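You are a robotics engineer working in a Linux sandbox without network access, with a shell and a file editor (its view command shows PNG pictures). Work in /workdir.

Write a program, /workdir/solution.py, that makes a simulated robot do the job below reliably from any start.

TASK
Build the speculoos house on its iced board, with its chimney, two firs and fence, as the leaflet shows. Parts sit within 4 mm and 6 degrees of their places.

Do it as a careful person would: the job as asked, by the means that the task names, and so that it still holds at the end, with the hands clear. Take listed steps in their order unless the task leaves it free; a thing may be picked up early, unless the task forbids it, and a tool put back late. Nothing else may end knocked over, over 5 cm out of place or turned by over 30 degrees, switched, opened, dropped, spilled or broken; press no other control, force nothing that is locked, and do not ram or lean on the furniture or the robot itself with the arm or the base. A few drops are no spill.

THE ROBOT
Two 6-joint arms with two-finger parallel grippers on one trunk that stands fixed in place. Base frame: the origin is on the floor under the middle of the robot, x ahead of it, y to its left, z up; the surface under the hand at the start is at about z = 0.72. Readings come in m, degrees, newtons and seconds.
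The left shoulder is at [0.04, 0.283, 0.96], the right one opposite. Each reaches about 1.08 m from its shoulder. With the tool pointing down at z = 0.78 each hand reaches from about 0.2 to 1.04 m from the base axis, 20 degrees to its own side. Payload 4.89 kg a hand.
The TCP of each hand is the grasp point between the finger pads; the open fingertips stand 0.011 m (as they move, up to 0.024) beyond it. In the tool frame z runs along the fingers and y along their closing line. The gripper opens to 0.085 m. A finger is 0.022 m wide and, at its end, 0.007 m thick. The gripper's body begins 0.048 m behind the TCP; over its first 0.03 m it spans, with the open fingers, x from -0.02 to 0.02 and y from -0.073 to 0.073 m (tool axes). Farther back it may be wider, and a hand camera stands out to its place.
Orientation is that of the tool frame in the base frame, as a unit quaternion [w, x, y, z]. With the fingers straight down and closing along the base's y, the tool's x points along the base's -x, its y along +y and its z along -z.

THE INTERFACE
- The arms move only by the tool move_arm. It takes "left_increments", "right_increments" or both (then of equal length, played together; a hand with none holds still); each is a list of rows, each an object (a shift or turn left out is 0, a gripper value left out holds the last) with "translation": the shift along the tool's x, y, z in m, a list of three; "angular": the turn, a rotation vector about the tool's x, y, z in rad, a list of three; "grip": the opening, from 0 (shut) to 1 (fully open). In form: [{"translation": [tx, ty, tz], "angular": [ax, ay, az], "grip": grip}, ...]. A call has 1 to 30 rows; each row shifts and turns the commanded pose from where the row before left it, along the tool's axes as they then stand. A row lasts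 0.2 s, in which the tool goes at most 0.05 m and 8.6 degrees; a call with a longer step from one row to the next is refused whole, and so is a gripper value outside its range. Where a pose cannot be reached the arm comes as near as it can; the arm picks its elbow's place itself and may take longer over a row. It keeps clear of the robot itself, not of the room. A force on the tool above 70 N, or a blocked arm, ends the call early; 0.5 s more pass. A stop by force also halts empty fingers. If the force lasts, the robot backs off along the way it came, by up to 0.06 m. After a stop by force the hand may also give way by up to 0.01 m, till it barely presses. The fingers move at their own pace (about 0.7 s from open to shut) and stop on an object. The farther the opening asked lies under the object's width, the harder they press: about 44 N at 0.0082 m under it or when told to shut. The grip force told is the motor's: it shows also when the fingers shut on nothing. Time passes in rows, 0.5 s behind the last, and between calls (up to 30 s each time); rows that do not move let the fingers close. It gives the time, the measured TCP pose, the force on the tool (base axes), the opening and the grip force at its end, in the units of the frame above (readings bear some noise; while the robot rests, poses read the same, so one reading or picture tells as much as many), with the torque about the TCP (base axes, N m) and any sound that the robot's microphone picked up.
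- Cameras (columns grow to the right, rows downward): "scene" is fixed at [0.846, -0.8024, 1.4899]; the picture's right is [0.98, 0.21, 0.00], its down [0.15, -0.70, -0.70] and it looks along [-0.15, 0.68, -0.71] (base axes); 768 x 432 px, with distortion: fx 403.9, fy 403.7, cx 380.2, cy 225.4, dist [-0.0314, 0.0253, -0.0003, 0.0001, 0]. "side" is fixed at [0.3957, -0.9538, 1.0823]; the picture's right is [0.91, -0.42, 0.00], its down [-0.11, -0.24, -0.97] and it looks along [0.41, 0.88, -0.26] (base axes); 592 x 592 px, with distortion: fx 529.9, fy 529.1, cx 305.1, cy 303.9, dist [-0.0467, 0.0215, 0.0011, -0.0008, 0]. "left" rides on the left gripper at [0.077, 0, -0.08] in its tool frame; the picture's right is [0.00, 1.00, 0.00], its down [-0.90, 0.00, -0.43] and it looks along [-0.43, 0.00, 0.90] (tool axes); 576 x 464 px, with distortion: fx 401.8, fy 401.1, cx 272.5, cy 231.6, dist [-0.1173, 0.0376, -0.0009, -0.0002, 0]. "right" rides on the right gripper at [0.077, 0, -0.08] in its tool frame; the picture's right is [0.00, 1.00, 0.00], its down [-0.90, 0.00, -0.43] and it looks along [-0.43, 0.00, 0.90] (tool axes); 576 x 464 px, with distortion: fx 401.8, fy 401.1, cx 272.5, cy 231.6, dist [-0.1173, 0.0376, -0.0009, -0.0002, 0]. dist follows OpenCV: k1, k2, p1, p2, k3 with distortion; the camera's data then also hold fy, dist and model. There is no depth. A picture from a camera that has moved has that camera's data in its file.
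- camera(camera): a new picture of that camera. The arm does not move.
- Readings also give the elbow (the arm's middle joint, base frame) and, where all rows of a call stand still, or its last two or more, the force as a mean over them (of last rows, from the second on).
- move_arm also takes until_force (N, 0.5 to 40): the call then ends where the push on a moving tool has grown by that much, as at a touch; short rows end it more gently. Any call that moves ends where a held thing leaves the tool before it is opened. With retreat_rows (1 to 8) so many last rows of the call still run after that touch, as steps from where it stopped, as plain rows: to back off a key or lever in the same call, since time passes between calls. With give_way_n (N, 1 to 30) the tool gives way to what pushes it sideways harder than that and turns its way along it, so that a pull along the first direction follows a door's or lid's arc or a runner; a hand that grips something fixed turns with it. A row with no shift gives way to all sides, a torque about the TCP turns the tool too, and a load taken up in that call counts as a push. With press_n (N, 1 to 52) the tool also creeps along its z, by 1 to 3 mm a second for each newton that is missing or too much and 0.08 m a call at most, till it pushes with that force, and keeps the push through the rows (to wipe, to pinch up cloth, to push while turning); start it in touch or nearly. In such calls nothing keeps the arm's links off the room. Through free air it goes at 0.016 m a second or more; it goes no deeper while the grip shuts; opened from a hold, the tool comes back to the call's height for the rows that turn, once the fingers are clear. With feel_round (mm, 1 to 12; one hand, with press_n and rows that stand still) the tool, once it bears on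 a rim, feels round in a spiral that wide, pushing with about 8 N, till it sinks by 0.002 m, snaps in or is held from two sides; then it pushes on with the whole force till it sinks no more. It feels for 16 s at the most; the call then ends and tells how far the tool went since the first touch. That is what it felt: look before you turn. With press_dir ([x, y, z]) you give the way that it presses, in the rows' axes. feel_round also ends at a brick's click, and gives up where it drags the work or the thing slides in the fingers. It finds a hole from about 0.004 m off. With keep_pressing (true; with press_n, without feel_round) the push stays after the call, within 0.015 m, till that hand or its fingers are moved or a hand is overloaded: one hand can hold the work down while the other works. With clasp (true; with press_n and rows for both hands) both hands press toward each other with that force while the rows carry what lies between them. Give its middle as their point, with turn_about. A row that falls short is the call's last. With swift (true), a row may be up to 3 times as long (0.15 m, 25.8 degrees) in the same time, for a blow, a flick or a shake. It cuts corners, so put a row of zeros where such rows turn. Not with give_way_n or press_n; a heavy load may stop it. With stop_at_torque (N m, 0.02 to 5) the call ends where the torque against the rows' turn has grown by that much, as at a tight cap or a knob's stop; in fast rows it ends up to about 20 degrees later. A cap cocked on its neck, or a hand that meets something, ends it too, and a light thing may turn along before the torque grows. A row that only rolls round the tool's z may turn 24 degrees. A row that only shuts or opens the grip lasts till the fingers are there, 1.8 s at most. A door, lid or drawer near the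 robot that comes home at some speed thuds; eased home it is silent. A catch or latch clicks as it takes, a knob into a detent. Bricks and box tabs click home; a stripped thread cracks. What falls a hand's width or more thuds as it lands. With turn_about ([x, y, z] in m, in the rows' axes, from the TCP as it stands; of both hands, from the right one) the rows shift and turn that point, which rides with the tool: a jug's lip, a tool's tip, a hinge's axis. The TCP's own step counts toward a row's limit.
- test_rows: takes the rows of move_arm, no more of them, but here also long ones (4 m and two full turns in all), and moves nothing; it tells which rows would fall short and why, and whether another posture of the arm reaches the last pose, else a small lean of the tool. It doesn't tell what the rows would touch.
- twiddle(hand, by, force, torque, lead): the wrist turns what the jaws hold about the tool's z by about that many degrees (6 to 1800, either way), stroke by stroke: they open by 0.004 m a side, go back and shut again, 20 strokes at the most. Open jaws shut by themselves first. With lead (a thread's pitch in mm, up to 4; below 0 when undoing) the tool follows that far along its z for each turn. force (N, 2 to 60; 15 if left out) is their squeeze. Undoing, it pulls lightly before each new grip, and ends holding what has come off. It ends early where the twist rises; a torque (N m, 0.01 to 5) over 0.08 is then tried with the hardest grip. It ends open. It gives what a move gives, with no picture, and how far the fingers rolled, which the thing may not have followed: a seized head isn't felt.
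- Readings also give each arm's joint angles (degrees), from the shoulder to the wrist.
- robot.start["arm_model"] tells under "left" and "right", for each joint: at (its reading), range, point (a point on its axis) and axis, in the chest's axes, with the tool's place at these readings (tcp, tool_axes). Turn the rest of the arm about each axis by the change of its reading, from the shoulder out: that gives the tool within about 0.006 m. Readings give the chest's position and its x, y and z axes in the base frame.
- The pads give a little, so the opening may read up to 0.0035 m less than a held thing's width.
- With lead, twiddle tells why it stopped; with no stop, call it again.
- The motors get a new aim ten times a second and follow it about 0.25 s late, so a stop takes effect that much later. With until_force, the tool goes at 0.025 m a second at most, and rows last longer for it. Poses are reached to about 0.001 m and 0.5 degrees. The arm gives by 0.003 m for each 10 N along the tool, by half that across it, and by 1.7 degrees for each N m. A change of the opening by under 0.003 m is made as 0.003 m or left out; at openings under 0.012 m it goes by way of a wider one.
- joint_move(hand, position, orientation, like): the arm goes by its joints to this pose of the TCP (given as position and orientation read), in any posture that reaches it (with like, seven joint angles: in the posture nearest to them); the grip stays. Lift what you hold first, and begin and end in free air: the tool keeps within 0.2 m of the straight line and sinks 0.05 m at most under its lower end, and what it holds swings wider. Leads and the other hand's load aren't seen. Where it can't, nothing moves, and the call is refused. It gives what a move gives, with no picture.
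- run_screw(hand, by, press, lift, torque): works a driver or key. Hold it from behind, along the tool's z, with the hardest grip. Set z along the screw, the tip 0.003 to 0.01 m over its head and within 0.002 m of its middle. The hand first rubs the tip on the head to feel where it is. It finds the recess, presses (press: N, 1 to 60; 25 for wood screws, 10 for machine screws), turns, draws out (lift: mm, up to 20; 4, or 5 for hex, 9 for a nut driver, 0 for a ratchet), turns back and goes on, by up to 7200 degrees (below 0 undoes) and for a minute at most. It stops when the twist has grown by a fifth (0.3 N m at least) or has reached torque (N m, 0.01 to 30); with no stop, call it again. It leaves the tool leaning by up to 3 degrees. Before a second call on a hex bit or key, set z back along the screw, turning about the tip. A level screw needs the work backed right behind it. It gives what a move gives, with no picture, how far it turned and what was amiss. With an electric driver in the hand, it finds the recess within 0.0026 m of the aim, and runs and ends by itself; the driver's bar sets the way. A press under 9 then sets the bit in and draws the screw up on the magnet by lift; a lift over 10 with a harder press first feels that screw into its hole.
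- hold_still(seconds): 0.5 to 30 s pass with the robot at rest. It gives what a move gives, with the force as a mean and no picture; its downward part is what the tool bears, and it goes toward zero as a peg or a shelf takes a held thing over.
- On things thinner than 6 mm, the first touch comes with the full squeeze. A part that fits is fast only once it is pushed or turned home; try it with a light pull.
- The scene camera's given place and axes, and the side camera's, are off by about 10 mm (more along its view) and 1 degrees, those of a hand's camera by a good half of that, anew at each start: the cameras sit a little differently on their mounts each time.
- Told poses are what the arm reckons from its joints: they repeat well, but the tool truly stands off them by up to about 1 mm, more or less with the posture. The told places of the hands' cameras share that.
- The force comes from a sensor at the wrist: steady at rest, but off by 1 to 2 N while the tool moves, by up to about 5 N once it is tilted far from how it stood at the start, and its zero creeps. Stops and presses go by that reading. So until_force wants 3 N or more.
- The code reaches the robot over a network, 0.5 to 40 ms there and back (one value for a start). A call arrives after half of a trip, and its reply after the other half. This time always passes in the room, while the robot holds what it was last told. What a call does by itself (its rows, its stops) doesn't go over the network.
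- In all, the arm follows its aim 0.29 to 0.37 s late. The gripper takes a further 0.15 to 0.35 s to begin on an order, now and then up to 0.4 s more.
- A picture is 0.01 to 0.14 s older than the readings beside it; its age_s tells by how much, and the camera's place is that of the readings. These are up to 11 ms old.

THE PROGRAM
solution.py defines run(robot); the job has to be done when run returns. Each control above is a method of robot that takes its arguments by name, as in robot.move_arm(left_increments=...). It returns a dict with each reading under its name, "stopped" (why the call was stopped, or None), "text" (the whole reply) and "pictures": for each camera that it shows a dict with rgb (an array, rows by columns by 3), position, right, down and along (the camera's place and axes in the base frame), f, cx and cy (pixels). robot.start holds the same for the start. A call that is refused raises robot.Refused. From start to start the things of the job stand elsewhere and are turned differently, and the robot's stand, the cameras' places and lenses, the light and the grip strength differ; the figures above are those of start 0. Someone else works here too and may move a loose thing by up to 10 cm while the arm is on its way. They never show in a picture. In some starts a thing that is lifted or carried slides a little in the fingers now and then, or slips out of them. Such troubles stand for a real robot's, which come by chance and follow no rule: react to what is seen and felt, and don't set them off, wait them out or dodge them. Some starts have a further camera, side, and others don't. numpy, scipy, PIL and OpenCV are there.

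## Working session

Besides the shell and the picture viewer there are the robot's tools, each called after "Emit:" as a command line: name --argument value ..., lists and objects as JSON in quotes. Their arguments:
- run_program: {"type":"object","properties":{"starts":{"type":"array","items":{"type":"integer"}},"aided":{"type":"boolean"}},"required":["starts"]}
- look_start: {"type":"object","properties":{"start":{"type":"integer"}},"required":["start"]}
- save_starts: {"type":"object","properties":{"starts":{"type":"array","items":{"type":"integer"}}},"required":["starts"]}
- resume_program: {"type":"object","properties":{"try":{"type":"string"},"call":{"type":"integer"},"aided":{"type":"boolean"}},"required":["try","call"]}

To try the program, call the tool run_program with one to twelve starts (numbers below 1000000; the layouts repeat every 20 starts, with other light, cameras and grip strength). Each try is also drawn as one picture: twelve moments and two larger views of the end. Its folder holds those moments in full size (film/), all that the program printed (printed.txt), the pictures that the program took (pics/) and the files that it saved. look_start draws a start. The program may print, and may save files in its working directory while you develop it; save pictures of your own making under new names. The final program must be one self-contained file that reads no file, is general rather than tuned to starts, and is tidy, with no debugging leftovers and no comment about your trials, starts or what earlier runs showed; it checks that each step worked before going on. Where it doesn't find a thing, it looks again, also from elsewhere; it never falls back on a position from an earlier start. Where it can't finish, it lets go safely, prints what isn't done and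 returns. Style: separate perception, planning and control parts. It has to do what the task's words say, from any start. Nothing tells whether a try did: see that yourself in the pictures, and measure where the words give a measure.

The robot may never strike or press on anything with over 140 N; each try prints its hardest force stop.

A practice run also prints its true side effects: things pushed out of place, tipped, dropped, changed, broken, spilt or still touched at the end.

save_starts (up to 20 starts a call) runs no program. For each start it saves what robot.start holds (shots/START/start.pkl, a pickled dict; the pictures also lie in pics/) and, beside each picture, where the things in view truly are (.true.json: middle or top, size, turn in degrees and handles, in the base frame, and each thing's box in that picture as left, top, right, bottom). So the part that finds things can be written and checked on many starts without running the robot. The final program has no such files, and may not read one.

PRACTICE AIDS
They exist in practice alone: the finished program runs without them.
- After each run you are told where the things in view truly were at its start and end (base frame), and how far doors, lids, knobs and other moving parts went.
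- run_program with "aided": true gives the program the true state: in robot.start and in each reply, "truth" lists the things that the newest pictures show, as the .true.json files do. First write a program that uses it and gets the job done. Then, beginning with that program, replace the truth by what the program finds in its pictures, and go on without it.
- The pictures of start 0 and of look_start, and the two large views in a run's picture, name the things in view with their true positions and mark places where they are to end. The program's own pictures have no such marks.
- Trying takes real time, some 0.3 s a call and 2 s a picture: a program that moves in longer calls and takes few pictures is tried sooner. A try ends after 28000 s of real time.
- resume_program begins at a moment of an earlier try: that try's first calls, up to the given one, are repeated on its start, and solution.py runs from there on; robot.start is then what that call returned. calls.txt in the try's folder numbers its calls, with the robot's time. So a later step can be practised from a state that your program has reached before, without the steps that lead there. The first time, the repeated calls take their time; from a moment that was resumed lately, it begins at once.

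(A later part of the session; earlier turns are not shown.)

```bash
cd /workdir && cat src/30_views.py src/35_fit.py src/40_search.py
```

```text
# ======================================================================================================================
# Perception
# ======================================================================================================================

COLOURS = ("other", "table", "white", "biscuit", "wood", "pink", "red", "yellow", "green")
TABLE_TINT = np.exp([-0.2, 0.0, 0.137])


def classify(rgb):
    """The index in COLOURS for each pixel of a white-balanced picture."""
    hue, saturation, value = cv2.split(cv2.cvtColor(rgb, cv2.COLOR_RGB2HSV))
    hue = (hue + 60) % 360 - 60
    browner = 27 + 5.5 * saturation - np.clip((70 - value) / 8, 0, 5)
    lit = value > 28
    rules = {
        "table": (hue > 180) & (hue < 213) & (saturation > 0.17) & (value > 45),
        "white": (saturation < 0.15) & (value > 70),
        "biscuit": (hue > 14) & (hue < browner) & (saturation > 0.4) & lit,
        "wood": (hue >= browner) & (hue < 39.5) & (saturation > 0.25) & lit,
        "pink": (hue > -35) & (hue < 12) & (saturation >= 0.15) & (saturation < 0.36) & (value > 60),
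        "red": (hue > -25) & (hue < 12) & (saturation >= 0.36) & lit,
        "yellow": (hue >= 39.5) & (hue < 60) & (saturation > 0.4) & lit,
        "green": (hue > 75) & (hue < 165) & (saturation > 0.35) & lit,
    }
    return np.select(list(rules.values()), [COLOURS.index(name) for name in rules]).astype(np.uint8)


def pick_pixels(image, pixels, interpolation=cv2.INTER_NEAREST):
    """The picture's values at a two-dimensional array of pixel positions."""
    return cv2.remap(image, pixels.astype(np.float32), None, interpolation, borderMode=cv2.BORDER_REPLICATE)


class Camera:
    """What is learnt about a hand camera: its colour cast, and how it sits on its mount."""

    def __init__(self):
        self.cast, self.mount = None, np.eye(4)

    def balanced(self, rgb):
        """A picture without the cast, which is told once from the table's colour."""
        rgb = rgb.astype(np.float32)
        if self.cast is None:
            pixels = cv2.blur(rgb, (5, 5)).reshape(-1, 3) + 1
            tints = pixels / pixels[:, 1:2]
            blueness = np.log(tints[:, 2] / tints[:, 0])
            table = (blueness > 0.12) & (blueness < 0.6) & (pixels[:, 1] > 60)
            if table.mean() < 0.1:
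                return rgb
            self.cast = (np.median(tints[table], axis=0) / TABLE_TINT).astype(np.float32)
        return rgb / self.cast


class View:
    """A picture of a hand camera, with the pose and the opening (mm) of the hand that took it."""

    def __init__(self, picture, camera, tool, opening):
        self.camera, self.tool = camera, tool
        self.rgb = camera.balanced(np.asarray(picture["rgb"]))
        self.labels = classify(cv2.GaussianBlur(self.rgb, (0, 0), 0.6))
        axes = np.column_stack([picture[name] for name in ("right", "down", "along")])
        self.told = frame(Rotation.from_matrix(axes).as_matrix(), picture["position"])
        self.focal = np.array([picture["f"], picture.get("fy", picture["f"])])
        self.centre, self.distortion = np.array([picture["cx"], picture["cy"]]), picture.get("dist", np.zeros(5))
        self.hand = hand_shape(round(opening))

    @property
    def pose(self):
        return self.told @ self.camera.mount

    def project(self, points, pose=None):
        """Pixel positions of points in the base frame; far outside for those that the lens does not take in."""
        local = apply(inverse(self.pose if pose is None else pose), points)
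        depth = np.maximum(local[..., 2], 0.2 * np.hypot(local[..., 0], local[..., 1]) + 1e-6)
        x, y = local[..., 0] / depth, local[..., 1] / depth
        k1, k2, p1, p2, k3 = self.distortion
        square = np.minimum(x * x + y * y, 1.5)
        radial = 1 + square * (k1 + square * (k2 + square * k3))
        bent = (x * radial + 2 * p1 * x * y + p2 * (square + 2 * x * x),
                y * radial + 2 * p2 * x * y + p1 * (square + 2 * y * y))
        return np.stack(bent, axis=-1) * self.focal + self.centre

    @cached_property
    def free(self):
        """A mask of the pixels that show neither the picture's rim nor the hand itself."""
        mask = np.zeros(self.labels.shape, np.uint8)
        mask[3:-3, 3:-3] = 1
        for prism in self.hand.prisms[-6:]:
            outline = np.concatenate([prism.outline, along_outline(prism.outline, 3 * MM)[0]])
            points = np.concatenate([lifted(outline, side * prism.half) for side in (-1, 1)])
            pixels = self.project(apply(self.tool @ prism.place, points))
            cv2.fillConvexPoly(mask, cv2.convexHull(np.clip(pixels, -3000, 3000).astype(np.int32)), 0)
        return cv2.erode(mask, np.ones((9, 9), np.uint8))

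    def unhidden(self, points, things, own=None):
        """Which points lie in the picture with nothing in front of them. A point's own thing hides it only sharply."""
        if not len(points):
            return np.zeros(0, bool)
        shown = pick_pixels(self.free, self.project(points)[None])[0] > 0
        eye = self.pose[:3, 3]
        for thing in things:
            if shown.any():
                to_body = inverse(thing.pose)
                margin = -0.4 * MM if thing is own else 1.0 * MM
                shown[shown] = ~thing.shape.hides(apply(to_body, eye), apply(to_body, points[shown]), margin)
        return shown

    def backed_by(self, points, things, margin):
        """Which points show in front of one of the things, or within a margin of that."""
        eye, backed = self.pose[:3, 3], np.zeros(len(points), bool)
        for thing in things:
            to_body = inverse(thing.pose)
            backed |= thing.shape.hides(apply(to_body, eye), apply(to_body, eye + 3 * (points - eye)), margin)
        return backed


Contours = namedtuple("Contours", "points first second colours flat groups")
Matches = namedtuple("Matches", "points pixels normals weights rim scale expected")


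class Fit(namedtuple("Fit", "pose count expected")):
    """A measured pose, with the number of edge points that agree with it and the number that should."""

    @property
    def share(self):
        return self.count / max(self.expected, 1)

    @property
    def is_convincing(self):
        return self.share >= 0.55 and self.count >= 25


@lru_cache(maxsize=None)
def contours(kind):
    """The edges by which a kind of thing is measured: those of its prisms, and the rims of its patches."""
    shape = SHAPES[kind]
    spacing = np.clip(np.linalg.norm(shape.high - shape.low) / 70, 1.5 * MM, 5 * MM)
    rows = [prism.edges(spacing) + (prism.colour, False) for prism in shape.prisms if prism.colour]
    for outline, colour, place in shape.patches:
        flat, outward = along_outline(counter_clockwise(outline), min(spacing, 3 * MM))
        rows.append((apply(place, lifted(flat, 0)), np.tile(-place[:3, 1], (len(flat), 1)),
                     lifted(outward if colour else -outward, 0) @ place[:3, :3].T, colour or "biscuit", True))
    points, first, second, colours, flat = zip(*rows)
    counts = [len(p) for p in points]
    points, first, second = (np.concatenate(column) for column in (points, first, second))
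    colours, flat = np.repeat([COLOURS.index(c) for c in colours], counts), np.repeat(flat, counts)
    alike = np.column_stack([np.repeat(range(len(counts)), counts), np.round(np.c_[first, second], 2) * ~flat[:, None]])
    return Contours(points, first, second, colours, flat, np.unique(alike + 0.0, axis=0, return_inverse=True)[1].ravel())


def step_response(profiles, lengths, middle, window):
    """For each offset within the window: the mean of a profile before it, less the mean behind it."""
    sums = np.cumsum(np.pad(profiles, ((0, 0), (1, 0))), axis=1)
    at = np.tile(np.arange(middle - window, middle + window + 1), (len(profiles), 1))
    before, here, behind = (np.take_along_axis(sums, at + side * lengths[:, None], axis=1) for side in (-1, 0, 1))
    return (2 * here - before - behind) / lengths[:, None]


def sharpen(view, pixels, normals):
    """Edge positions to a fraction of a pixel, and the contrast at each."""
    offsets = np.arange(-3.5, 3.6, 0.5)
    colours = pick_pixels(view.rgb, pixels[:, None] + normals[:, None] * offsets[:, None], cv2.INTER_LINEAR)
    change = colours[:, -4:].mean(1) - colours[:, :4].mean(1)
    slopes = np.einsum("nkc,nc->nk", colours[:, 2:] - colours[:, :-2], unit(change))
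    slopes = np.maximum(slopes - 0.35 * slopes.max(1, keepdims=True), 0) + 1e-6
    return pixels + normals * (slopes @ offsets[1:-1] / slopes.sum(1))[:, None], np.linalg.norm(change, axis=1)


def match_edges(view, thing, others, slack):
    """Looks across each visible edge of a thing, as far as the slack, for the place where its colour ends.

    Where there is biscuit on both sides of an edge, only the shading changes, and only a short slack will do.
    """
    edges = contours(thing.kind)
    toward = apply(inverse(thing.pose), view.pose[:3, 3]) - edges.points
    first, second = (np.sum(normals * unit(toward), axis=1) for normals in (edges.first, edges.second))
    crease = ~edges.flat & (first > 0.1) & (second > 0.1)
    used = np.where(edges.flat, first > 0.3, ((first > 0) != (second > 0)) & (np.maximum(first, second) > 0.1)) | crease
    within_face = edges.points - MM * np.where((first > second)[:, None], edges.second, edges.first) * ~edges.flat[:, None]
    used[used] = view.unhidden(apply(thing.pose, edges.points[used]), [thing] + others, thing)
    used[used] = view.unhidden(apply(thing.pose, within_face[used]), [thing], thing)
    outward = edges.second + edges.first * ~edges.flat[:, None]
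    rim = used & ~edges.flat & ~crease & (edges.colours == COLOURS.index("biscuit"))
    if rim.any():
        beside = apply(thing.pose, edges.points[rim] + MM * outward[rim])
        crease[rim] = view.backed_by(beside, [t for t in [thing] + others if t.kind in PARTS], 0)
    used &= ~crease | (slack < 2.1 * MM)
    if used.sum() < 4:
        return None
    points, first, second, colours, flat, groups = (column[used] for column in edges)
    crease, scale = crease[used], view.focal[0] / np.linalg.norm(toward[used], axis=1)
    pixels, ahead, outside = (view.project(apply(thing.pose, points + MM * step))
                              for step in (0, unit(np.cross(first, second)), outward[used]))
    normals = unit(ahead - pixels)[:, ::-1] * (1, -1)
    normals *= np.sign(np.sum((outside - pixels) * normals, axis=1) + 1e-9)[:, None]

    window = int(np.clip(slack * np.median(scale), 3, 60))
    lengths = np.clip(3 * MM * scale, 3, 10).astype(int)
    lines = pixels[:, None] + normals[:, None] * (np.arange(-window - 10, window + 10) + 0.5)[:, None]
    own = pick_pixels(view.labels, lines) == colours[:, None]
    response = step_response(own.astype(float), lengths, window + 10, window)
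    shading = step_response(pick_pixels(view.rgb, lines)[..., 0] / 12, np.full(len(own), 3), window + 10, window)
    within = own[:, 8:-8].mean(1) > 0.9
    response[crease] = np.abs(shading[crease]) * within[crease, None]
    best = np.argmax(response - 0.3 * np.linspace(-1, 1, 2 * window + 1) ** 2, axis=1)
    found = response[np.arange(len(best)), best] > 0.6
    places, contrast = sharpen(view, pixels + normals * (best - window)[:, None], normals)
    clear = pick_pixels(view.free, places[None])[0] > 0
    found &= clear
    shared_error = np.sqrt(1 + np.bincount(groups, found)[groups] / 6)
    weights = np.where(crease, 0.7, 1.0) / (0.4 + 8 / (contrast + 1)) / shared_error
    return Matches(apply(thing.pose, points[found]), places[found], normals[found], weights[found], ~crease[found],
                   scale[found], found.sum() + np.sum(~found & ~crease & ~within & clear))


def fit(things, views, others, spread, slack, axes=None, calibrate=False):
    """The pose of the first of some things, moved as one, at which their edges meet those in the views.

    The spread tells how far they may be from their present poses along and about the axes (mm, degrees), which are the
    first thing's unless given, and the slack how far their edges are looked for. The unknowns are that step, the
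    pixels by which blur swells an outline and, with calibrate, the camera's mount.
    """
    spread = np.r_[np.array(spread[:3]) * MM, np.radians(spread[3:]), 0.5]
    if calibrate:
        spread = np.r_[spread, [6 * MM] * 3, np.radians([1.0] * 3)]
    axes, step = things[0].pose if axes is None else axes, np.zeros(len(spread))

    def motion(at):
        return axes @ twist(at[:6]) @ inverse(axes)

    def misses(at):
        since = motion(at) @ inverse(matched_at)
        return np.concatenate([
            np.sum((view.project(apply(since, m.points), view.told @ twist(at[7:]) if calibrate else None) - m.pixels)
                   * m.normals, axis=1) + at[6] * m.rim for view, m in pairs])

    for reach in (slack, slack, max(slack / 2, 2 * MM), max(slack / 4, 2 * MM), 1.5 * MM, 1.2 * MM):
        matched_at = motion(step)
        trials = [Thing(thing.kind, matched_at @ thing.pose) for thing in things]
        pairs = [(view, match_edges(view, trial, others + [t for t in trials if t is not trial], reach))
                 for view in views for trial in trials]
        pairs = [(view, m) for view, m in pairs if m]
        expected = sum(m.expected for _, m in pairs)
        if sum(len(m.points) for _, m in pairs) < 8:
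            return Fit(things[0].pose, 0, expected)
        weights = np.concatenate([m.weights for _, m in pairs])
        base = misses(step)
        slopes = np.column_stack([(misses(step + 1e-5 * axis) - base) / 1e-5 for axis in np.eye(len(step))]) * spread
        change = np.zeros(len(step))
        for scale in np.geomspace(max(np.percentile(np.abs(base), 95), 0.7), 0.7, 8):
            trust = weights ** 2 / (1 + ((base + slopes @ change) / scale) ** 2)
            change = -np.linalg.solve(slopes.T @ (slopes * trust[:, None]) + np.eye(len(step)),
                                      slopes.T @ (base * trust) + step / spread)
        step = step + change * spread
        if calibrate:
            views[0].camera.mount = twist(step[7:])
    near = np.concatenate([m.scale for _, m in pairs]) * (0.4 if len(views) == 1 else 0.8) * MM
    agreeing = np.abs(misses(step)) < np.maximum(near, 1.5 if len(views) == 1 else 2.0)
    return Fit(motion(step) @ things[0].pose, int(agreeing.sum()), expected)


def silhouette(outline, height, colours, inset, around=None):
    """Template groups for a flat outline (mm) at a height: its colours just within it, and not just outside it."""
    outline = counter_clockwise(outline)
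    girth = np.linalg.norm(outline - np.roll(outline, 1, axis=0), axis=1).sum()
    rim, outward = along_outline(outline, girth / 40)
    return [(rim - outward * inset * MM, height, colours, 1.0),
            (rim + outward * inset * MM, height, around or colours, -1.0)]


@lru_cache(maxsize=None)
def template(kind):
    """How a thing looks from above: groups of (points, height in mm, colours, weight). Below 0, the colours are barred."""
    shape = SHAPES[kind]
    footprint = oblong(*(shape.low[0] / MM, shape.high[0] / MM, shape.low[1] / MM, shape.high[1] / MM))
    if kind == "board":
        sweets = [(np.array([(x, y)]) * MM, 0, (colour,), 0.12) for x, y, colour in SWEETS]
        return silhouette(footprint, 0, ("white",), 7) + sweets
    if kind in RACK_SLOTS:
        tops = [(np.array([(x + dx, y) for dx in (-6, 6)]) * MM, SHAPES[part].high[2] / MM - 12, ("biscuit", "green"), 0.15)
                for part, x, y, _ in RACK_SLOTS[kind]]
        return silhouette(footprint, 0, ("wood", "biscuit"), 7, ("wood",)) + tops
    if kind == "roof":
        knob = silhouette(oblong(KNOB_X - 12, KNOB_X + 12, -12, 12), KNOB_TOP, ("pink",), 5)
        return silhouette(footprint, PLATE, ("biscuit",), 5) + [(points[::3], *rest) for points, *rest in knob]
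    if kind == "chimney":
        return silhouette(footprint, 44, ("white",), 4) + [(np.zeros((1, 2)), 20, ("biscuit", "white"), 0.3)]

    def leaflet_row(up, across, weight):
        points = apply(LEAFLET_FACE, np.array([(x, 0, up) for x in across]) * MM)
        return points[:, :2], points[0, 2] / MM, ("white",), weight
    groups = [leaflet_row(-10, range(-200, 201, 25), -1.0)]
    for up in (10, 60, 110):
        groups += [leaflet_row(up, range(-200, 201, 25), 0.5), leaflet_row(up, (-222, 222), -0.3)]
    return groups


class Map:
    """A grid over a stretch of the table, on which the views are read at any height."""

    def __init__(self, views, low, high, cell):
        self.views, self.low, self.cell = views, np.array(low), cell
        self.grid = np.stack(np.meshgrid(*(np.arange(a, b, cell) for a, b in zip(low, high))), axis=-1)

    def evidence(self, height, colours):
        """From 1, where all views show one of the colours at that height, to -1, where none does; 0 where unseen."""
        points = np.dstack([self.grid, np.full(self.grid.shape[:2], height)])
        total, seen = np.zeros((2,) + self.grid.shape[:2], np.float32)
        for view in self.views:
            pixels = view.project(points)
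            free = pick_pixels(view.free, pixels)
            total += free * (2.0 * np.isin(pick_pixels(view.labels, pixels), [COLOURS.index(c) for c in colours]) - 1)
            seen += free
        return total / np.maximum(seen, 1)


def search(kind, views, low, high, height, yaws=None, count=3):
    """The most likely poses of a thing at a height between two corners, as (score, pose)."""
    groups = template(kind)
    radius = max(np.linalg.norm(points, axis=1).max() for points, *_ in groups)
    cell = float(np.clip(radius / 25, 2 * MM, 5 * MM))
    margin = int(radius / cell) + 2
    area = Map(views, np.array(low) - margin * cell, np.array(high) + margin * cell, cell)
    layers = [area.evidence(height + z * MM, colours) * (weight / len(points)) for points, z, colours, weight in groups]
    rows, columns = np.array(area.grid.shape[:2]) - 2 * margin
    best, best_yaw = np.full((2, rows, columns), -np.inf, np.float32)
    for yaw in np.arange(0, 360, np.clip(np.degrees(2 * cell / radius), 4, 10)) if yaws is None else yaws:
        score = np.zeros((rows, columns), np.float32)
        for layer, (points, *_) in zip(layers, groups):
            for x, y in np.round(points @ turn("z", yaw)[:2, :2].T / cell).astype(int) + margin:
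                score += layer[y:y + rows, x:x + columns]
        best_yaw[score > best] = yaw
        best = np.maximum(best, score)
    found = []
    for _ in range(count):
        y, x = np.unravel_index(np.argmax(best), best.shape)
        pose = shift((*area.grid[y + margin, x + margin], height)) @ turn("z", best_yaw[y, x])
        found.append((best[y, x] / sum(abs(weight) for *_, weight in groups), pose))
        cv2.circle(best, (int(x), int(y)), int(0.6 * radius / cell), -9.0, -1)
    return found


def covered(view, things, margin):
    """A mask of the pixels that the things cover, grown by a margin."""
    mask = np.zeros(view.labels.shape, np.uint8)
    for thing in things:
        own = np.zeros_like(mask)
        for prism in thing.shape.prisms:
            front, back = (np.clip(view.project(apply(thing.pose @ prism.place, lifted(prism.outline, side * prism.half))),
                                   -3000, 3000).astype(np.int32) for side in (-1, 1))
            sides = np.stack([front, np.roll(front, 1, axis=0), np.roll(back, 1, axis=0), back], axis=1)
            for face in [front, back, *sides]:
                cv2.fillPoly(own, [face], 1)
        reach = int(min(margin * view.focal[0] / np.linalg.norm(view.pose[:3, 3] - thing.centre), 12))
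        mask |= cv2.dilate(own, np.ones((2 * reach + 1, 2 * reach + 1), np.uint8))
    return mask > 0


def unexplained(view, kind, others):
    """For each pixel: 1 if it looks like a kind of part and no other thing accounts for it, below 0 if it does not."""
    brown = np.isin(view.labels, [COLOURS.index(c) for c in ("biscuit", "green")]).astype(np.uint8)
    brown = cv2.morphologyEx(cv2.morphologyEx(brown, cv2.MORPH_CLOSE, np.ones((5, 5))), cv2.MORPH_OPEN, np.ones((3, 3)))
    extra = view.labels == COLOURS.index({"roof": "pink", "chimney": "white"}.get(kind, "yellow"))
    size = 2 * int(14 * MM * view.focal[0] / (view.pose[2, 3] - NOMINAL_TABLE)) + 1
    enclosed = cv2.morphologyEx(brown, cv2.MORPH_CLOSE, np.ones((2 * size, 2 * size))) > 0
    worth = np.where(brown > 0, 1.0, np.where(extra & (enclosed | (kind in BLOCKS)), 0.0, -1.0))
    taken = covered(view, [t for t in others if t.kind in PARTS + ["leaflet", "cloth"]], 2 * MM)
    return (np.where(taken, np.minimum(worth, 0.15), worth) * view.free).astype(np.float32)


def search_any_way_up(kind, views, others, middle, reach, table, count=6):
    """The poses in which a part best covers the biscuit that is not accounted for, within reach of a point.

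    Random poses around the likeliest points are bettered by random steps that grow ever smaller.
    """
    shape, random = SHAPES[kind], np.random.default_rng(0)
    faces = [prism.faces(shape.radius / 7) for prism in shape.prisms]
    points, normals = (np.concatenate(column) for column in zip(*faces))
    points, corners = points - shape.middle, shape.corners - shape.middle
    maps = [unexplained(view, kind, others) for view in views]

    def blurred(blur):
        return [cv2.GaussianBlur(image, (0, 0), blur * view.focal[0] / (view.pose[2, 3] - table))
                for view, image in zip(views, maps)]

    def worth(images, turns, centres):
        matrices = Rotation.from_quat(turns).as_matrix()
        placed, total = points @ matrices.transpose(0, 2, 1) + centres[:, None], 0
        for view, image in zip(views, images):
            facing = np.einsum("nji,nj->ni", matrices, unit(view.pose[:3, 3] - centres)) @ normals.T
            total = total + np.sum(pick_pixels(image, view.project(placed), cv2.INTER_LINEAR) * np.maximum(facing, 0), 1)
        sunk = table - centres[:, 2] - (matrices[:, 2] @ corners.T).min(1)
        return total / len(points) - 20 * np.maximum(sunk, 0)

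    ranges = [np.arange(c - reach, c + reach, 6 * MM) for c in middle[:2]] + [table + np.arange(4, 160, 6) * MM]
    cells = np.stack(np.meshgrid(*ranges), axis=-1).reshape(len(ranges[1]), -1, 3)
    likely = np.mean([pick_pixels(image, view.project(cells)) for view, image in zip(views, blurred(4 * MM))], axis=0)
    chances = np.maximum(likely.ravel() - 0.5 * max(likely.max(), 0.2), 0)
    if not chances.any():
        return []
    centres = cells.reshape(-1, 3)[random.choice(len(chances), 3000, p=chances / chances.sum())]
    lying = Rotation.from_euler("xz", np.c_[random.choice([0, 90, 90], 1500), random.uniform(0, 360, 1500)], degrees=True)
    turns = np.r_[lying.as_quat(), unit(random.normal(size=(1500, 4)))]
    for stride, kept, trials in ((8, 240, 12), (6, 120, 24), (4, 60, 40), (2.5, 40, 40), (1.5, 30, 40)):
        images = blurred(stride * MM / 2)
        scores = worth(images, turns, centres)
        best = np.argsort(-scores)[:kept]
        turns, centres, scores = turns[best], centres[best], scores[best]
        for _ in range(3):
            steps = random.normal(size=(kept * trials, 6)) * random.uniform(0.2, 1, (kept * trials, 1)) * stride * MM
            turned = Rotation.from_rotvec(steps[:, 3:] * 2 / shape.radius) * Rotation.from_quat(turns.repeat(trials, 0))
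            turned, moved = turned.as_quat(), centres.repeat(trials, 0) + steps[:, :3]
            tried = worth(images, turned, moved)
            pick = np.argmax(tried.reshape(kept, trials), axis=1) + trials * np.arange(kept)
            better = tried[pick] > scores
            turns[better], centres[better], scores[better] = turned[pick][better], moved[pick][better], tried[pick][better]
    found = []
    for index in np.argsort(-scores):
        pose = frame(Rotation.from_quat(turns[index]).as_matrix(), centres[index]) @ shift(-shape.middle)
        if all(min(apart(pose, same)[1] for same in seatings(kind, other)) > 12 for other in found):
            found.append(pose)
    return found[:count]
```

```bash
cd /workdir && cat src/45_scene.py src/50_arm.py src/70_control.py
```

```text
# How far a thing may be from where it is believed to be, along and about its axes (mm, degrees).
UPRIGHT = (8, 8, 0.7, 0.03, 0.02, 3)
ANY_WAY = (10, 10, 6, 8, 8, 10)
NEARBY = (1, 1, 1, 1, 1, 1)
SEATED = (0.3, 0.3, 0.3, 0.2, 0.02, 0.3)
HELD = (0.1, 0.5, 0.05, 0.05, 0.02, 0.15)

SEATED_WITHIN = (3 * MM, 4.0)
WORK_AREA = np.array([(0.33, -0.68), (1.1, 0.6)])
CLOTH_HEIGHTS = {"yellow": 125, "red": 65}


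class Scene:
    """What is known of the table and the things on it."""

    def __init__(self):
        self.things, self.table, self.board, self.bare_spots = [], NOMINAL_TABLE, None, []
        self.idle_hand = None

    def loose(self, kind):
        return [thing for thing in self.things if thing.kind == kind and thing.seat is None]

    def seated(self):
        return [thing for thing in self.things if thing.seat is not None]

    def besides(self, *left_out):
        """Everything that can be in the way, but for some things."""
        return [thing for thing in self.things + [self.idle_hand] if thing and thing not in left_out]

    def open_seats(self, kind):
        taken = [t.seat[:3, 3] for t in self.seated() if t.kind == kind]
        return [seat for seat in SEATS[kind] if not any(np.allclose(seat[:3, 3], place) for place in taken)]

    def is_built_over(self, part):
        return part.seat is not None and any(
            t.kind in BUILT_OVER_BY.get(part.kind, ()) and np.linalg.norm(t.centre - part.centre) < 0.12
            for t in self.seated())

    def vacant_slots(self, part):
        """The poses in which a part could stand in its rack."""
        slots = [rack.pose @ mm(x, y) for rack in self.things for kind, x, y, _ in RACK_SLOTS.get(rack.kind, ())
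                 if kind == part.kind]
        return [slot for slot in slots
                if all(apart(t.pose, slot)[0] > 0.02 for t in self.besides(part) if t.kind in PARTS)]

    def riders(self, base):
        """The parts that stand on the board or on a rack."""
        return [t for t in self.things if t.kind in PARTS and self.base_under(t.pose[:3, 3]) is base
                and (t.seat is not None or abs(t.pose[2, 3] - base.pose[2, 3]) < 5 * MM)]

    def base_under(self, point):
        """The board or the rack that lies under a point; or None."""
        return next((t for t in self.things if t.kind in BASES
                     and np.all(np.abs(apply(inverse(t.pose), point)[:2]) < t.shape.high[:2])), None)

    def stood_up(self, pose):
        """A part's pose made upright on what lies under it, in a list that is empty if it is far from that."""
        base = self.base_under(pose[:3, 3])
        level = base.pose[2, 3] if base else self.table
        return [levelled(pose, level)] if tilt(pose) < 8 and abs(level - pose[2, 3]) < 14 * MM else []

    def nearest_seat(self, kind, pose):
        """The seat that a part at a pose comes nearest to filling, and how far off it is (m, degrees)."""
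        middle = shift(SHAPES[kind].middle)
        options = [(seat, *apart(self.board.pose @ seat @ middle, pose @ middle))
                   for place in SEATS[kind] for seat in seatings(kind, place)]
        return min(options, key=lambda option: option[1] + option[2] * MM)

    def clearance(self, bodies, limit, skip=None, spacing=4 * MM):
        """The least distance from bodies, each a shape and a pose, to the table and the things on it."""
        least = limit
        for shape, pose in bodies:
            points, middle = apply(pose, shape.hull_points(spacing)), apply(pose, shape.middle)
            least = min(least, points[:, 2].min() - self.table)
            for thing in self.besides(skip):
                if np.linalg.norm(thing.centre - middle) < shape.radius + thing.shape.radius + limit:
                    least = min(least, thing.shape.distance(apply(inverse(thing.pose), points), limit),
                                shape.distance(apply(inverse(pose) @ thing.pose, thing.shape.corners), limit))
        return least

    def put(self, thing, pose):
        """Believes a thing to be at a pose, together with what stands on it. A part may lose its seat by that."""
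        for rider in self.riders(thing):
            rider.pose = pose @ inverse(thing.pose) @ rider.pose
        thing.pose = pose
        if thing.seat is not None:
            self.check_seat(thing)

    def check_seat(self, part):
        """Counts a part as built in if its pose is that of a seat. Tells whether it is."""
        seat, distance, angle = self.nearest_seat(part.kind, part.pose)
        part.seat = seat if distance < SEATED_WITHIN[0] and angle < SEATED_WITHIN[1] else None
        if part.seat is not None:
            part.pose = self.board.pose @ seat
        return part.seat is not None

    # Measuring

    def best_views(self, thing, views, count=3):
        """The nearest views that show the thing, all from one camera."""
        points = apply(thing.pose, contours(thing.kind).points)
        worth = [view.unhidden(points, []).mean() ** 2 / np.linalg.norm(view.pose[:3, 3] - thing.centre) for view in views]
        ranked = [views[i] for i in np.argsort(worth)[::-1] if worth[i] > 0.3]
        return [view for view in ranked if view.camera is ranked[0].camera][:count]

    def measure(self, thing, views, slack, others=None):
        """Fits a thing near its believed pose, without changing the belief."""
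        others = self.besides(thing) if others is None else others
        return (self.measure_part if thing.kind in PARTS else self.measure_furniture)(thing, views, slack, others)

    def measure_furniture(self, thing, views, slack, others):
        """The board, a rack or the leaflet. Where the house hides the board, both are fitted together."""
        pose = levelled(thing.pose, self.table + TOP_HEIGHTS[thing.kind] * MM)
        result = fit([Thing(thing.kind, pose)], views, others, UPRIGHT, slack)
        if thing is self.board and not (result.is_convincing and result.count > 100) and self.seated():
            whole = [Thing("board", pose)] + [Thing(t.kind, pose @ t.seat) for t in self.seated()]
            return fit(whole, views, [t for t in others if t.seat is None], UPRIGHT, slack)
        return result

    def measure_part(self, thing, views, slack, others):
        """A part is taken to stand upright, or in its seat, unless another pose agrees clearly better."""
        def fits(starts, spread, reach, rise=np.inf):
            results = [(start, fit([Thing(thing.kind, start)], views, others, spread, reach)) for start in starts]
            return [result for start, result in results if abs(result.pose[2, 3] - start[2, 3]) < rise]
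        seat, distance, _ = self.nearest_seat(thing.kind, thing.pose)
        seats = [self.board.pose @ seat] if distance < 15 * MM else []
        askew = [pose for seat in seats for pose in cocked(thing.kind, seat)]
        free = max(fits([thing.pose], ANY_WAY, slack) + fits(askew, ANY_WAY, 3 * MM), key=lambda result: result.count)
        usual = (fits(self.stood_up(free.pose) + self.stood_up(thing.pose), UPRIGHT, slack, 3.2 * MM)
                 + fits(seats, SEATED, 2 * MM, 2.5 * MM))
        best = max(usual, key=lambda result: result.count, default=free)
        return free if free.count > 1.2 * best.count else best

    def is_still_there(self, part, view):
        return fit([part], [view], self.besides(part), NEARBY, 3 * MM).share > 0.33

    def calibrate(self, views):
        """Fits the board and a camera's mount together. The table keeps its height unless that is clearly wrong."""
        def at_level(pose):
            return [Thing("board", levelled(pose, self.table + BOARD_HEIGHT * MM))]
        rough = max((fit(at_level(self.board.pose @ turn("z", angle)), views, [], (10, 10, 5, 0.1, 0.1, 4), 12 * MM,
                         calibrate=True) for angle in (0, 180)), key=lambda result: result.count)
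        if abs(rough.pose[2, 3] - self.table - BOARD_HEIGHT * MM) > 3.5 * MM:
            self.table = rough.pose[2, 3] - BOARD_HEIGHT * MM
        result = fit(at_level(rough.pose), views, [], UPRIGHT, 3 * MM, calibrate=True)
        self.board.pose = result.pose
        return result.share > 0.7 and result.count > 500

    def measure_board(self, views):
        """Updates the board. Gives True if the views show it, False if they should but do not, and else None."""
        result = self.measure(self.board, views, 6 * MM)
        if result.is_convincing:
            self.put(self.board, result.pose)
            return True
        return False if result.expected > 60 and result.share < 0.3 else None

    def measure_held(self, part, view):
        """Fits a part in the fingers of the hand that took the view."""
        return fit([part], [view], self.besides(part), HELD, 2 * MM, view.tool @ mm(z=PAD_DEPTH))

    def review(self, views):
        """Updates the parts that the views show clearly out of place. Gives those that should show but do not."""
        missed = []
        for part in [t for t in self.things if t.kind in PARTS and not self.is_built_over(t)]:
            believed = fit([part], views, self.besides(part), NEARBY, 2 * MM)
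            if believed.expected > 80 and believed.share < 0.7:
                result = self.measure(part, views, 10 * MM)
                if result.share > 0.7 and result.count > max(80, 1.3 * believed.count):
                    self.put(part, result.pose)
                elif max(believed.share, result.share) < 0.3:
                    missed.append(part)
        return missed

    # Searching

    def seek(self, kind, views, area=WORK_AREA, missed=None):
        """Searches an area for a further thing of a kind, right way up, or for one that is missed. Gives it or None."""
        height = TOP_HEIGHTS.get(kind, RACK_HEIGHT / 2)
        yaws = range(-30, 31, 3) if kind == "leaflet" else None
        others = self.besides(missed, *(self.riders(missed) if missed else ()))
        known = [t for t in others if t.kind.split()[-1] == kind.split()[-1]]
        found = search(kind, views, *area, self.table + height * MM, yaws, 4)
        found = [(score, pose) for score, pose in found if all(apart(t.pose, pose)[0] > 0.5 * t.shape.radius for t in known)]
        for score, pose in found:
            if score < max(0.3, 0.7 * found[0][0]):
                break
            guesses = [Thing(kind, pose @ turn("z", angle)) for angle in ((0, 180) if kind == "board" else (0,))]
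            for count in (3, 1):
                chosen = self.best_views(guesses[0], views, count)
                result = max((self.measure(guess, chosen, 8 * MM, others) for guess in guesses), key=lambda r: r.count)
                if result.is_convincing:
                    return Thing(kind, result.pose)
        return None

    def relocate(self, thing, views, reach):
        """Searches the surroundings of a thing that is no longer where it was. Tells whether it was found."""
        base = self.base_under(thing.pose[:3, 3])
        in_place = base is None or self.measure(base, views, 5 * MM).is_convincing
        found = None if in_place else self.seek(base.kind, views, base.centre[:2] + [(-0.12,) * 2, (0.12,) * 2], base)
        if found:
            self.put(base, found.pose @ turn("z", 180 * (apart(found.pose, base.pose)[1] > 90)))
        if base is thing:
            return in_place or bool(found)
        others, middle = self.besides(thing), shift(thing.shape.middle)

        def is_at_rest(result, below, above):
            return (np.all(np.abs(result.pose[:2, 3] - WORK_AREA.mean(0)) < np.ptp(WORK_AREA, axis=0) / 2 + 0.05)
                    and -below < self.clearance([(thing.shape, result.pose)], 0.02, thing) < above)

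        def worth(result):
            likelihood = (1.4 if is_at_rest(result, 2.5 * MM, 4 * MM) else 1) * (1.2 if tilt(result.pose) < 1 else 1)
            return result.count * result.share * likelihood

        def best_of(poses):
            return max((self.measure(Thing(thing.kind, pose), views, 5 * MM, others) for pose in poses), key=worth)
        first = best_of([thing.pose] + search_any_way_up(thing.kind, views, others, thing.centre, reach, self.table))
        axis = "z" if thing.kind == "roof" else "y"
        best = best_of([first.pose @ middle @ turn(axis, angle) @ inverse(middle) for angle in range(0, 360, 90)])
        is_found = best.is_convincing and is_at_rest(best, 12 * MM, 12 * MM)
        if is_found:
            self.put(thing, best.pose)
        return is_found

    def take_stock(self, views):
        """Adds what the views show of the kit and the leaflet. Gives the kinds that are still missing."""
        behind = np.array([(self.board.centre[0] + 0.09, -0.4), (1.2, 0.4)])
        missing = []
        for kind, count in (("leaflet", 1), ("wall rack", 1), ("roof rack", 1), ("roof", 2), ("chimney", 1)):
            while len(self.loose(kind)) < count:
                thing = self.seek(kind, views, behind if kind == "leaflet" else WORK_AREA)
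                if thing is None:
                    missing.append(kind)
                    break
                self.things.append(thing)
                if kind in RACK_SLOTS:
                    self.fill_rack(thing, views)
        return missing

    def fill_rack(self, rack, views):
        """Adds the parts that stand in a rack, trying it either way round, and the gables in either order."""
        others = self.besides(rack)
        chosen = self.best_views(rack, views)

        def tried(pose, names):
            parts = [Thing(names.get(kind, kind), pose @ mm(x, y)) for kind, x, y, _ in RACK_SLOTS[rack.kind]]
            around = others + [Thing(rack.kind, pose)]
            results = [fit([p], chosen, around + [q for q in parts if q is not p], UPRIGHT, 5 * MM) for p in parts]
            return sum(r.count * r.share for r in results), pose, parts, results
        best = max((tried(rack.pose @ turn("z", angle), {}) for angle in (0, 180)), key=lambda t: t[0])
        if rack.kind == "wall rack":
            swapped = tried(best[1], {"door gable": "window gable", "window gable": "door gable"})
            best = swapped if swapped[0] > 1.03 * best[0] else best
        _, rack.pose, parts, results = best
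        for part, result in zip(parts, results):
            if result.is_convincing:
                part.pose = result.pose
        self.things += parts

    def map_table(self, views):
        """Adds the cloths as obstacles, and notes where the table is bare enough to set a part down."""
        area = Map(views, *(WORK_AREA + [(-0.05, -0.1), (0, 0.15)]), 5 * MM)
        for colour, height in CLOTH_HEIGHTS.items():
            mask = (area.evidence(self.table + height * MM / 2, (colour,)) > 0.1).astype(np.uint8)
            mask = cv2.morphologyEx(mask, cv2.MORPH_OPEN, np.ones((5, 5), np.uint8))
            for blob in cv2.findContours(mask, cv2.RETR_EXTERNAL, cv2.CHAIN_APPROX_SIMPLE)[0]:
                if cv2.contourArea(blob) * area.cell ** 2 > 0.003:
                    outline = (area.low + cv2.convexHull(blob)[:, 0] * area.cell) / MM
                    prism = Prism(outline, height, None, mm(z=height / 2) @ FACING_UP)
                    self.things.append(Thing("cloth", shift(UP * self.table), Shape([prism])))
        bare = (area.evidence(self.table, ("table",)) > 0.3).astype(np.uint8)
        bare = cv2.morphologyEx(bare, cv2.MORPH_CLOSE, np.ones((3, 3), np.uint8))
        room = cv2.distanceTransform(np.pad(bare, 1), cv2.DIST_L2, 5)[1:-1, 1:-1] * area.cell
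        spots = area.grid[::8, ::8][room[::8, ::8] > 0.08]
        self.bare_spots = sorted(spots, key=lambda spot: np.linalg.norm(spot - (0.48, 0)))


# ======================================================================================================================
# Planning
# ======================================================================================================================

class Arm:
    """Kinematics of one arm, elbow up. Its own joint angles (rad) are: swing, shoulder, elbow and three of the wrist."""

    LIMITS = np.radians([[-150, 150], [-20, 125], [11, 150], [-100, 110], [17, 163], [-172, 172]])

    def __init__(self, model, chest):
        points, axes = np.array(model["point"]) + chest, np.array(model["axis"])
        across = axes[1]

        def in_plane(a, b):
            return np.linalg.norm(b - a - across * ((b - a) @ across))
        self.base = points[0]
        self.upper, self.fore = in_plane(points[1], points[3]), in_plane(points[3], points[4])
        self.offset = (points[5] - points[0]) @ across
        self.link = abs((points[6] - points[5]) @ axes[5])
        self.tool = abs((np.array(model["tcp"]) + chest - points[5]) @ axes[6])

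    def joints(self, pose):
        """The joint angles at a pose of the TCP, however far out it is."""
        along = pose[:3, 2]
        wrist = pose[:3, 3] - along * self.tool - self.base
        swing = np.arctan2(wrist[1], wrist[0]) - np.arcsin(np.clip(self.offset / np.hypot(*wrist[:2]), -1, 1))
        ahead, across = np.array([np.cos(swing), np.sin(swing), 0]), np.array([-np.sin(swing), np.cos(swing), 0])
        axis = unit(np.cross(along, across))
        out, up = (wrist - axis * self.link) @ ahead, (wrist - axis * self.link)[2]
        elbow = np.arccos(np.clip((out ** 2 + up ** 2 - self.upper ** 2 - self.fore ** 2)
                                  / (2 * self.upper * self.fore), -1, 1))
        shoulder = np.arctan2(up, out) + np.arctan2(self.fore * np.sin(elbow), self.upper + self.fore * np.cos(elbow))
        return np.array([swing, shoulder, elbow, np.arctan2(axis[2], axis @ ahead), np.arccos(along @ across),
                         np.arctan2(axis @ pose[:3, 1], -axis @ pose[:3, 0])])

    def reaches(self, pose, spare=3):
        """Whether all joints keep some degrees from their limits at a pose."""
        return bool(np.all(np.abs(self.joints(pose) - self.LIMITS.mean(1))
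                           < np.ptp(self.LIMITS, axis=1) / 2 - np.radians(spare)))

    def layout(self, joints):
        """The pose of the TCP, and balls (x, y, z, radius) that cover the forearm and the wrist."""
        swing, shoulder, elbow, pitch, bend, roll = joints
        ahead, across = np.array([np.cos(swing), np.sin(swing), 0]), np.array([-np.sin(swing), np.cos(swing), 0])

        def toward(angle):
            return ahead * np.cos(angle) + UP * np.sin(angle)
        middle = self.base + toward(shoulder) * self.upper
        first = middle + toward(shoulder - elbow) * self.fore
        second = first + across * self.offset
        axis = toward(pitch)
        third = second + axis * self.link
        along = across * np.cos(bend) + toward(pitch - np.pi / 2) * np.sin(bend)
        side = np.cross(along, axis)
        x = -axis * np.cos(roll) - side * np.sin(roll)
        pose = frame(np.column_stack([x, np.cross(along, x), along]), third + along * self.tool)
        balls = [np.r_[middle + (first - middle) * t, 0.055] for t in np.linspace(0.3, 1, 5)]
        balls += [np.r_[point, 0.058] for point in ((first + second) / 2, second, third, third + along * 0.04)]
        return pose, np.array(balls)

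    def sweep(self, start, end):
        """The poses that the TCP passes as all joints go evenly from one pose to another, one for each row."""
        first, last = self.joints(start), self.joints(end)

        def poses(count):
            return [self.layout(first + (last - first) * t)[0] for t in np.linspace(0, 1, count + 1)]
        probe = poses(12)
        steps = np.array([apart(a, b) for a, b in zip(probe, probe[1:])]) / (0.04, 7.5)
        return poses(int(np.ceil(12 * steps.max() + 1e-6)))[1:]


# ======================================================================================================================
# Control
# ======================================================================================================================

class Setback(Exception):
    """A step did not go as planned."""


class Stuck(Exception):
    """A step failed in a way that another try will not mend."""


# What a hand carries: the part, the grasp, the part's pose in the tool's frame, and the pose it was taken from.
Load = namedtuple("Load", "part grasp hold origin")


class Hand:
    """Moves one hand, works its fingers and takes its pictures."""

    def __init__(self, robot, name):
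        self.robot, self.name, self.reading, self.camera, self.load = robot, name, robot.start, Camera(), None

    @property
    def pose(self):
        w, x, y, z = self.reading[f"{self.name}_orientation"]
        return frame(Rotation.from_quat([x, y, z, w]).as_matrix(), self.reading[f"{self.name}_position"])

    @property
    def opening(self):
        return self.reading[f"{self.name}_gripper_width"] / MM

    @property
    def squeeze(self):
        return self.reading[f"{self.name}_gripper_force"]

    @property
    def is_holding(self):
        return self.load is not None and self.squeeze > 1.5 and self.opening > self.load.grasp.width - 5

    def note(self, reading):
        """Takes in a reading, and with it where the carried part now is."""
        self.reading = reading
        if self.load:
            self.load.part.pose = self.pose @ self.load.hold

    def look(self):
        self.rest()
        picture = self.robot.camera(camera=self.name)["pictures"][self.name]
        return View(picture, self.camera, self.pose, self.opening)

    def send(self, rows, **options):
        """Plays rows, and gives the reason if they were cut short."""
        for first in range(0, len(rows), 30):
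            try:
                self.note(self.robot.move_arm(**{f"{self.name}_increments": rows[first:first + 30]}, **options))
            except self.robot.Refused as refusal:
                raise Setback(f"a move was refused: {refusal}") from refusal
            if self.reading["stopped"]:
                return self.reading["stopped"]
        return None

    def rest(self):
        """Waits until the arm stands still."""
        for _ in range(8):
            before = self.pose
            self.note(self.robot.hold_still(seconds=0.5))
            distance, angle = apart(before, self.pose)
            if distance < 0.3 * MM and angle < 0.15:
                break

    def follow(self, poses, **options):
        """Goes through poses and comes to rest. Gives the reason if it was stopped on the way."""
        if not poses:
            return None
        steps = [untwist(inverse(a) @ b) for a, b in zip([self.pose] + poses, poses)]
        stopped = self.send([{"translation": s[:3].tolist(), "angular": s[3:].tolist()} for s in steps], **options)
        distance, angle = apart(self.pose, poses[-1])
        if stopped or distance > 1.2 * MM or angle > 0.6:
            self.rest()
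        if self.load and not self.is_holding:
            raise Setback(f"the {self.load.part.kind} slipped out of the fingers")
        return stopped

    def go(self, corners, stride):
        """Goes straight from pose to pose through free air."""
        stopped = self.follow([pose for a, b in zip([self.pose] + corners, corners) for pose in line(a, b, stride)])
        if stopped:
            raise Setback(f"the {self.name} hand was stopped: {stopped}")
        if corners and apart(self.pose, corners[-1])[0] > 15 * MM:
            raise Setback(f"the {self.name} hand fell short of its aim")

    def align(self, pose, point):
        """Goes to a pose, and corrects until a point of the tool's frame is where it should be."""
        for _ in range(4):
            self.go([pose], 0.015)
            if np.linalg.norm(apply(self.pose, point) - apply(pose, point)) < 0.7 * MM:
                break

    def feel_toward(self, pose, stride=2.5 * MM, touch=5.0):
        """Goes slowly toward a pose until it touches something. Gives the distance that is left."""
        self.follow(line(self.pose, pose, stride), until_force=touch)
        return apart(self.pose, pose)[0]

    def set_opening(self, opening):
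        self.send([{"grip": float(np.clip(opening / FULL_OPENING, 0, 1))}])

    def grip(self, width):
        """Closes on a part of a width (mm), as gently as will hold it. Tells whether it holds something.

        The fingers may close with their full force when asked for less than 6 mm, so wider openings are tried first.
        """
        for opening in [6.02] * 6 + [4.8, 3.4] if width == PLATE else (width - 3.5, width - 5.5):
            self.set_opening(width + 2.2)
            self.set_opening(opening)
            if self.squeeze > 3.5:
                break
        return self.squeeze > 2.5 and abs(self.opening - width) < 4

    def let_go(self, distance=STANDOFF):
        """Lets the part settle between barely open fingers, then opens them and backs off (mm)."""
        width, self.load = self.load.grasp.width, None
        self.set_opening(width + 3)
        self.rest()
        self.set_opening(narrow_opening(width))
        self.go([backed(self.pose, distance)], 0.01)
```

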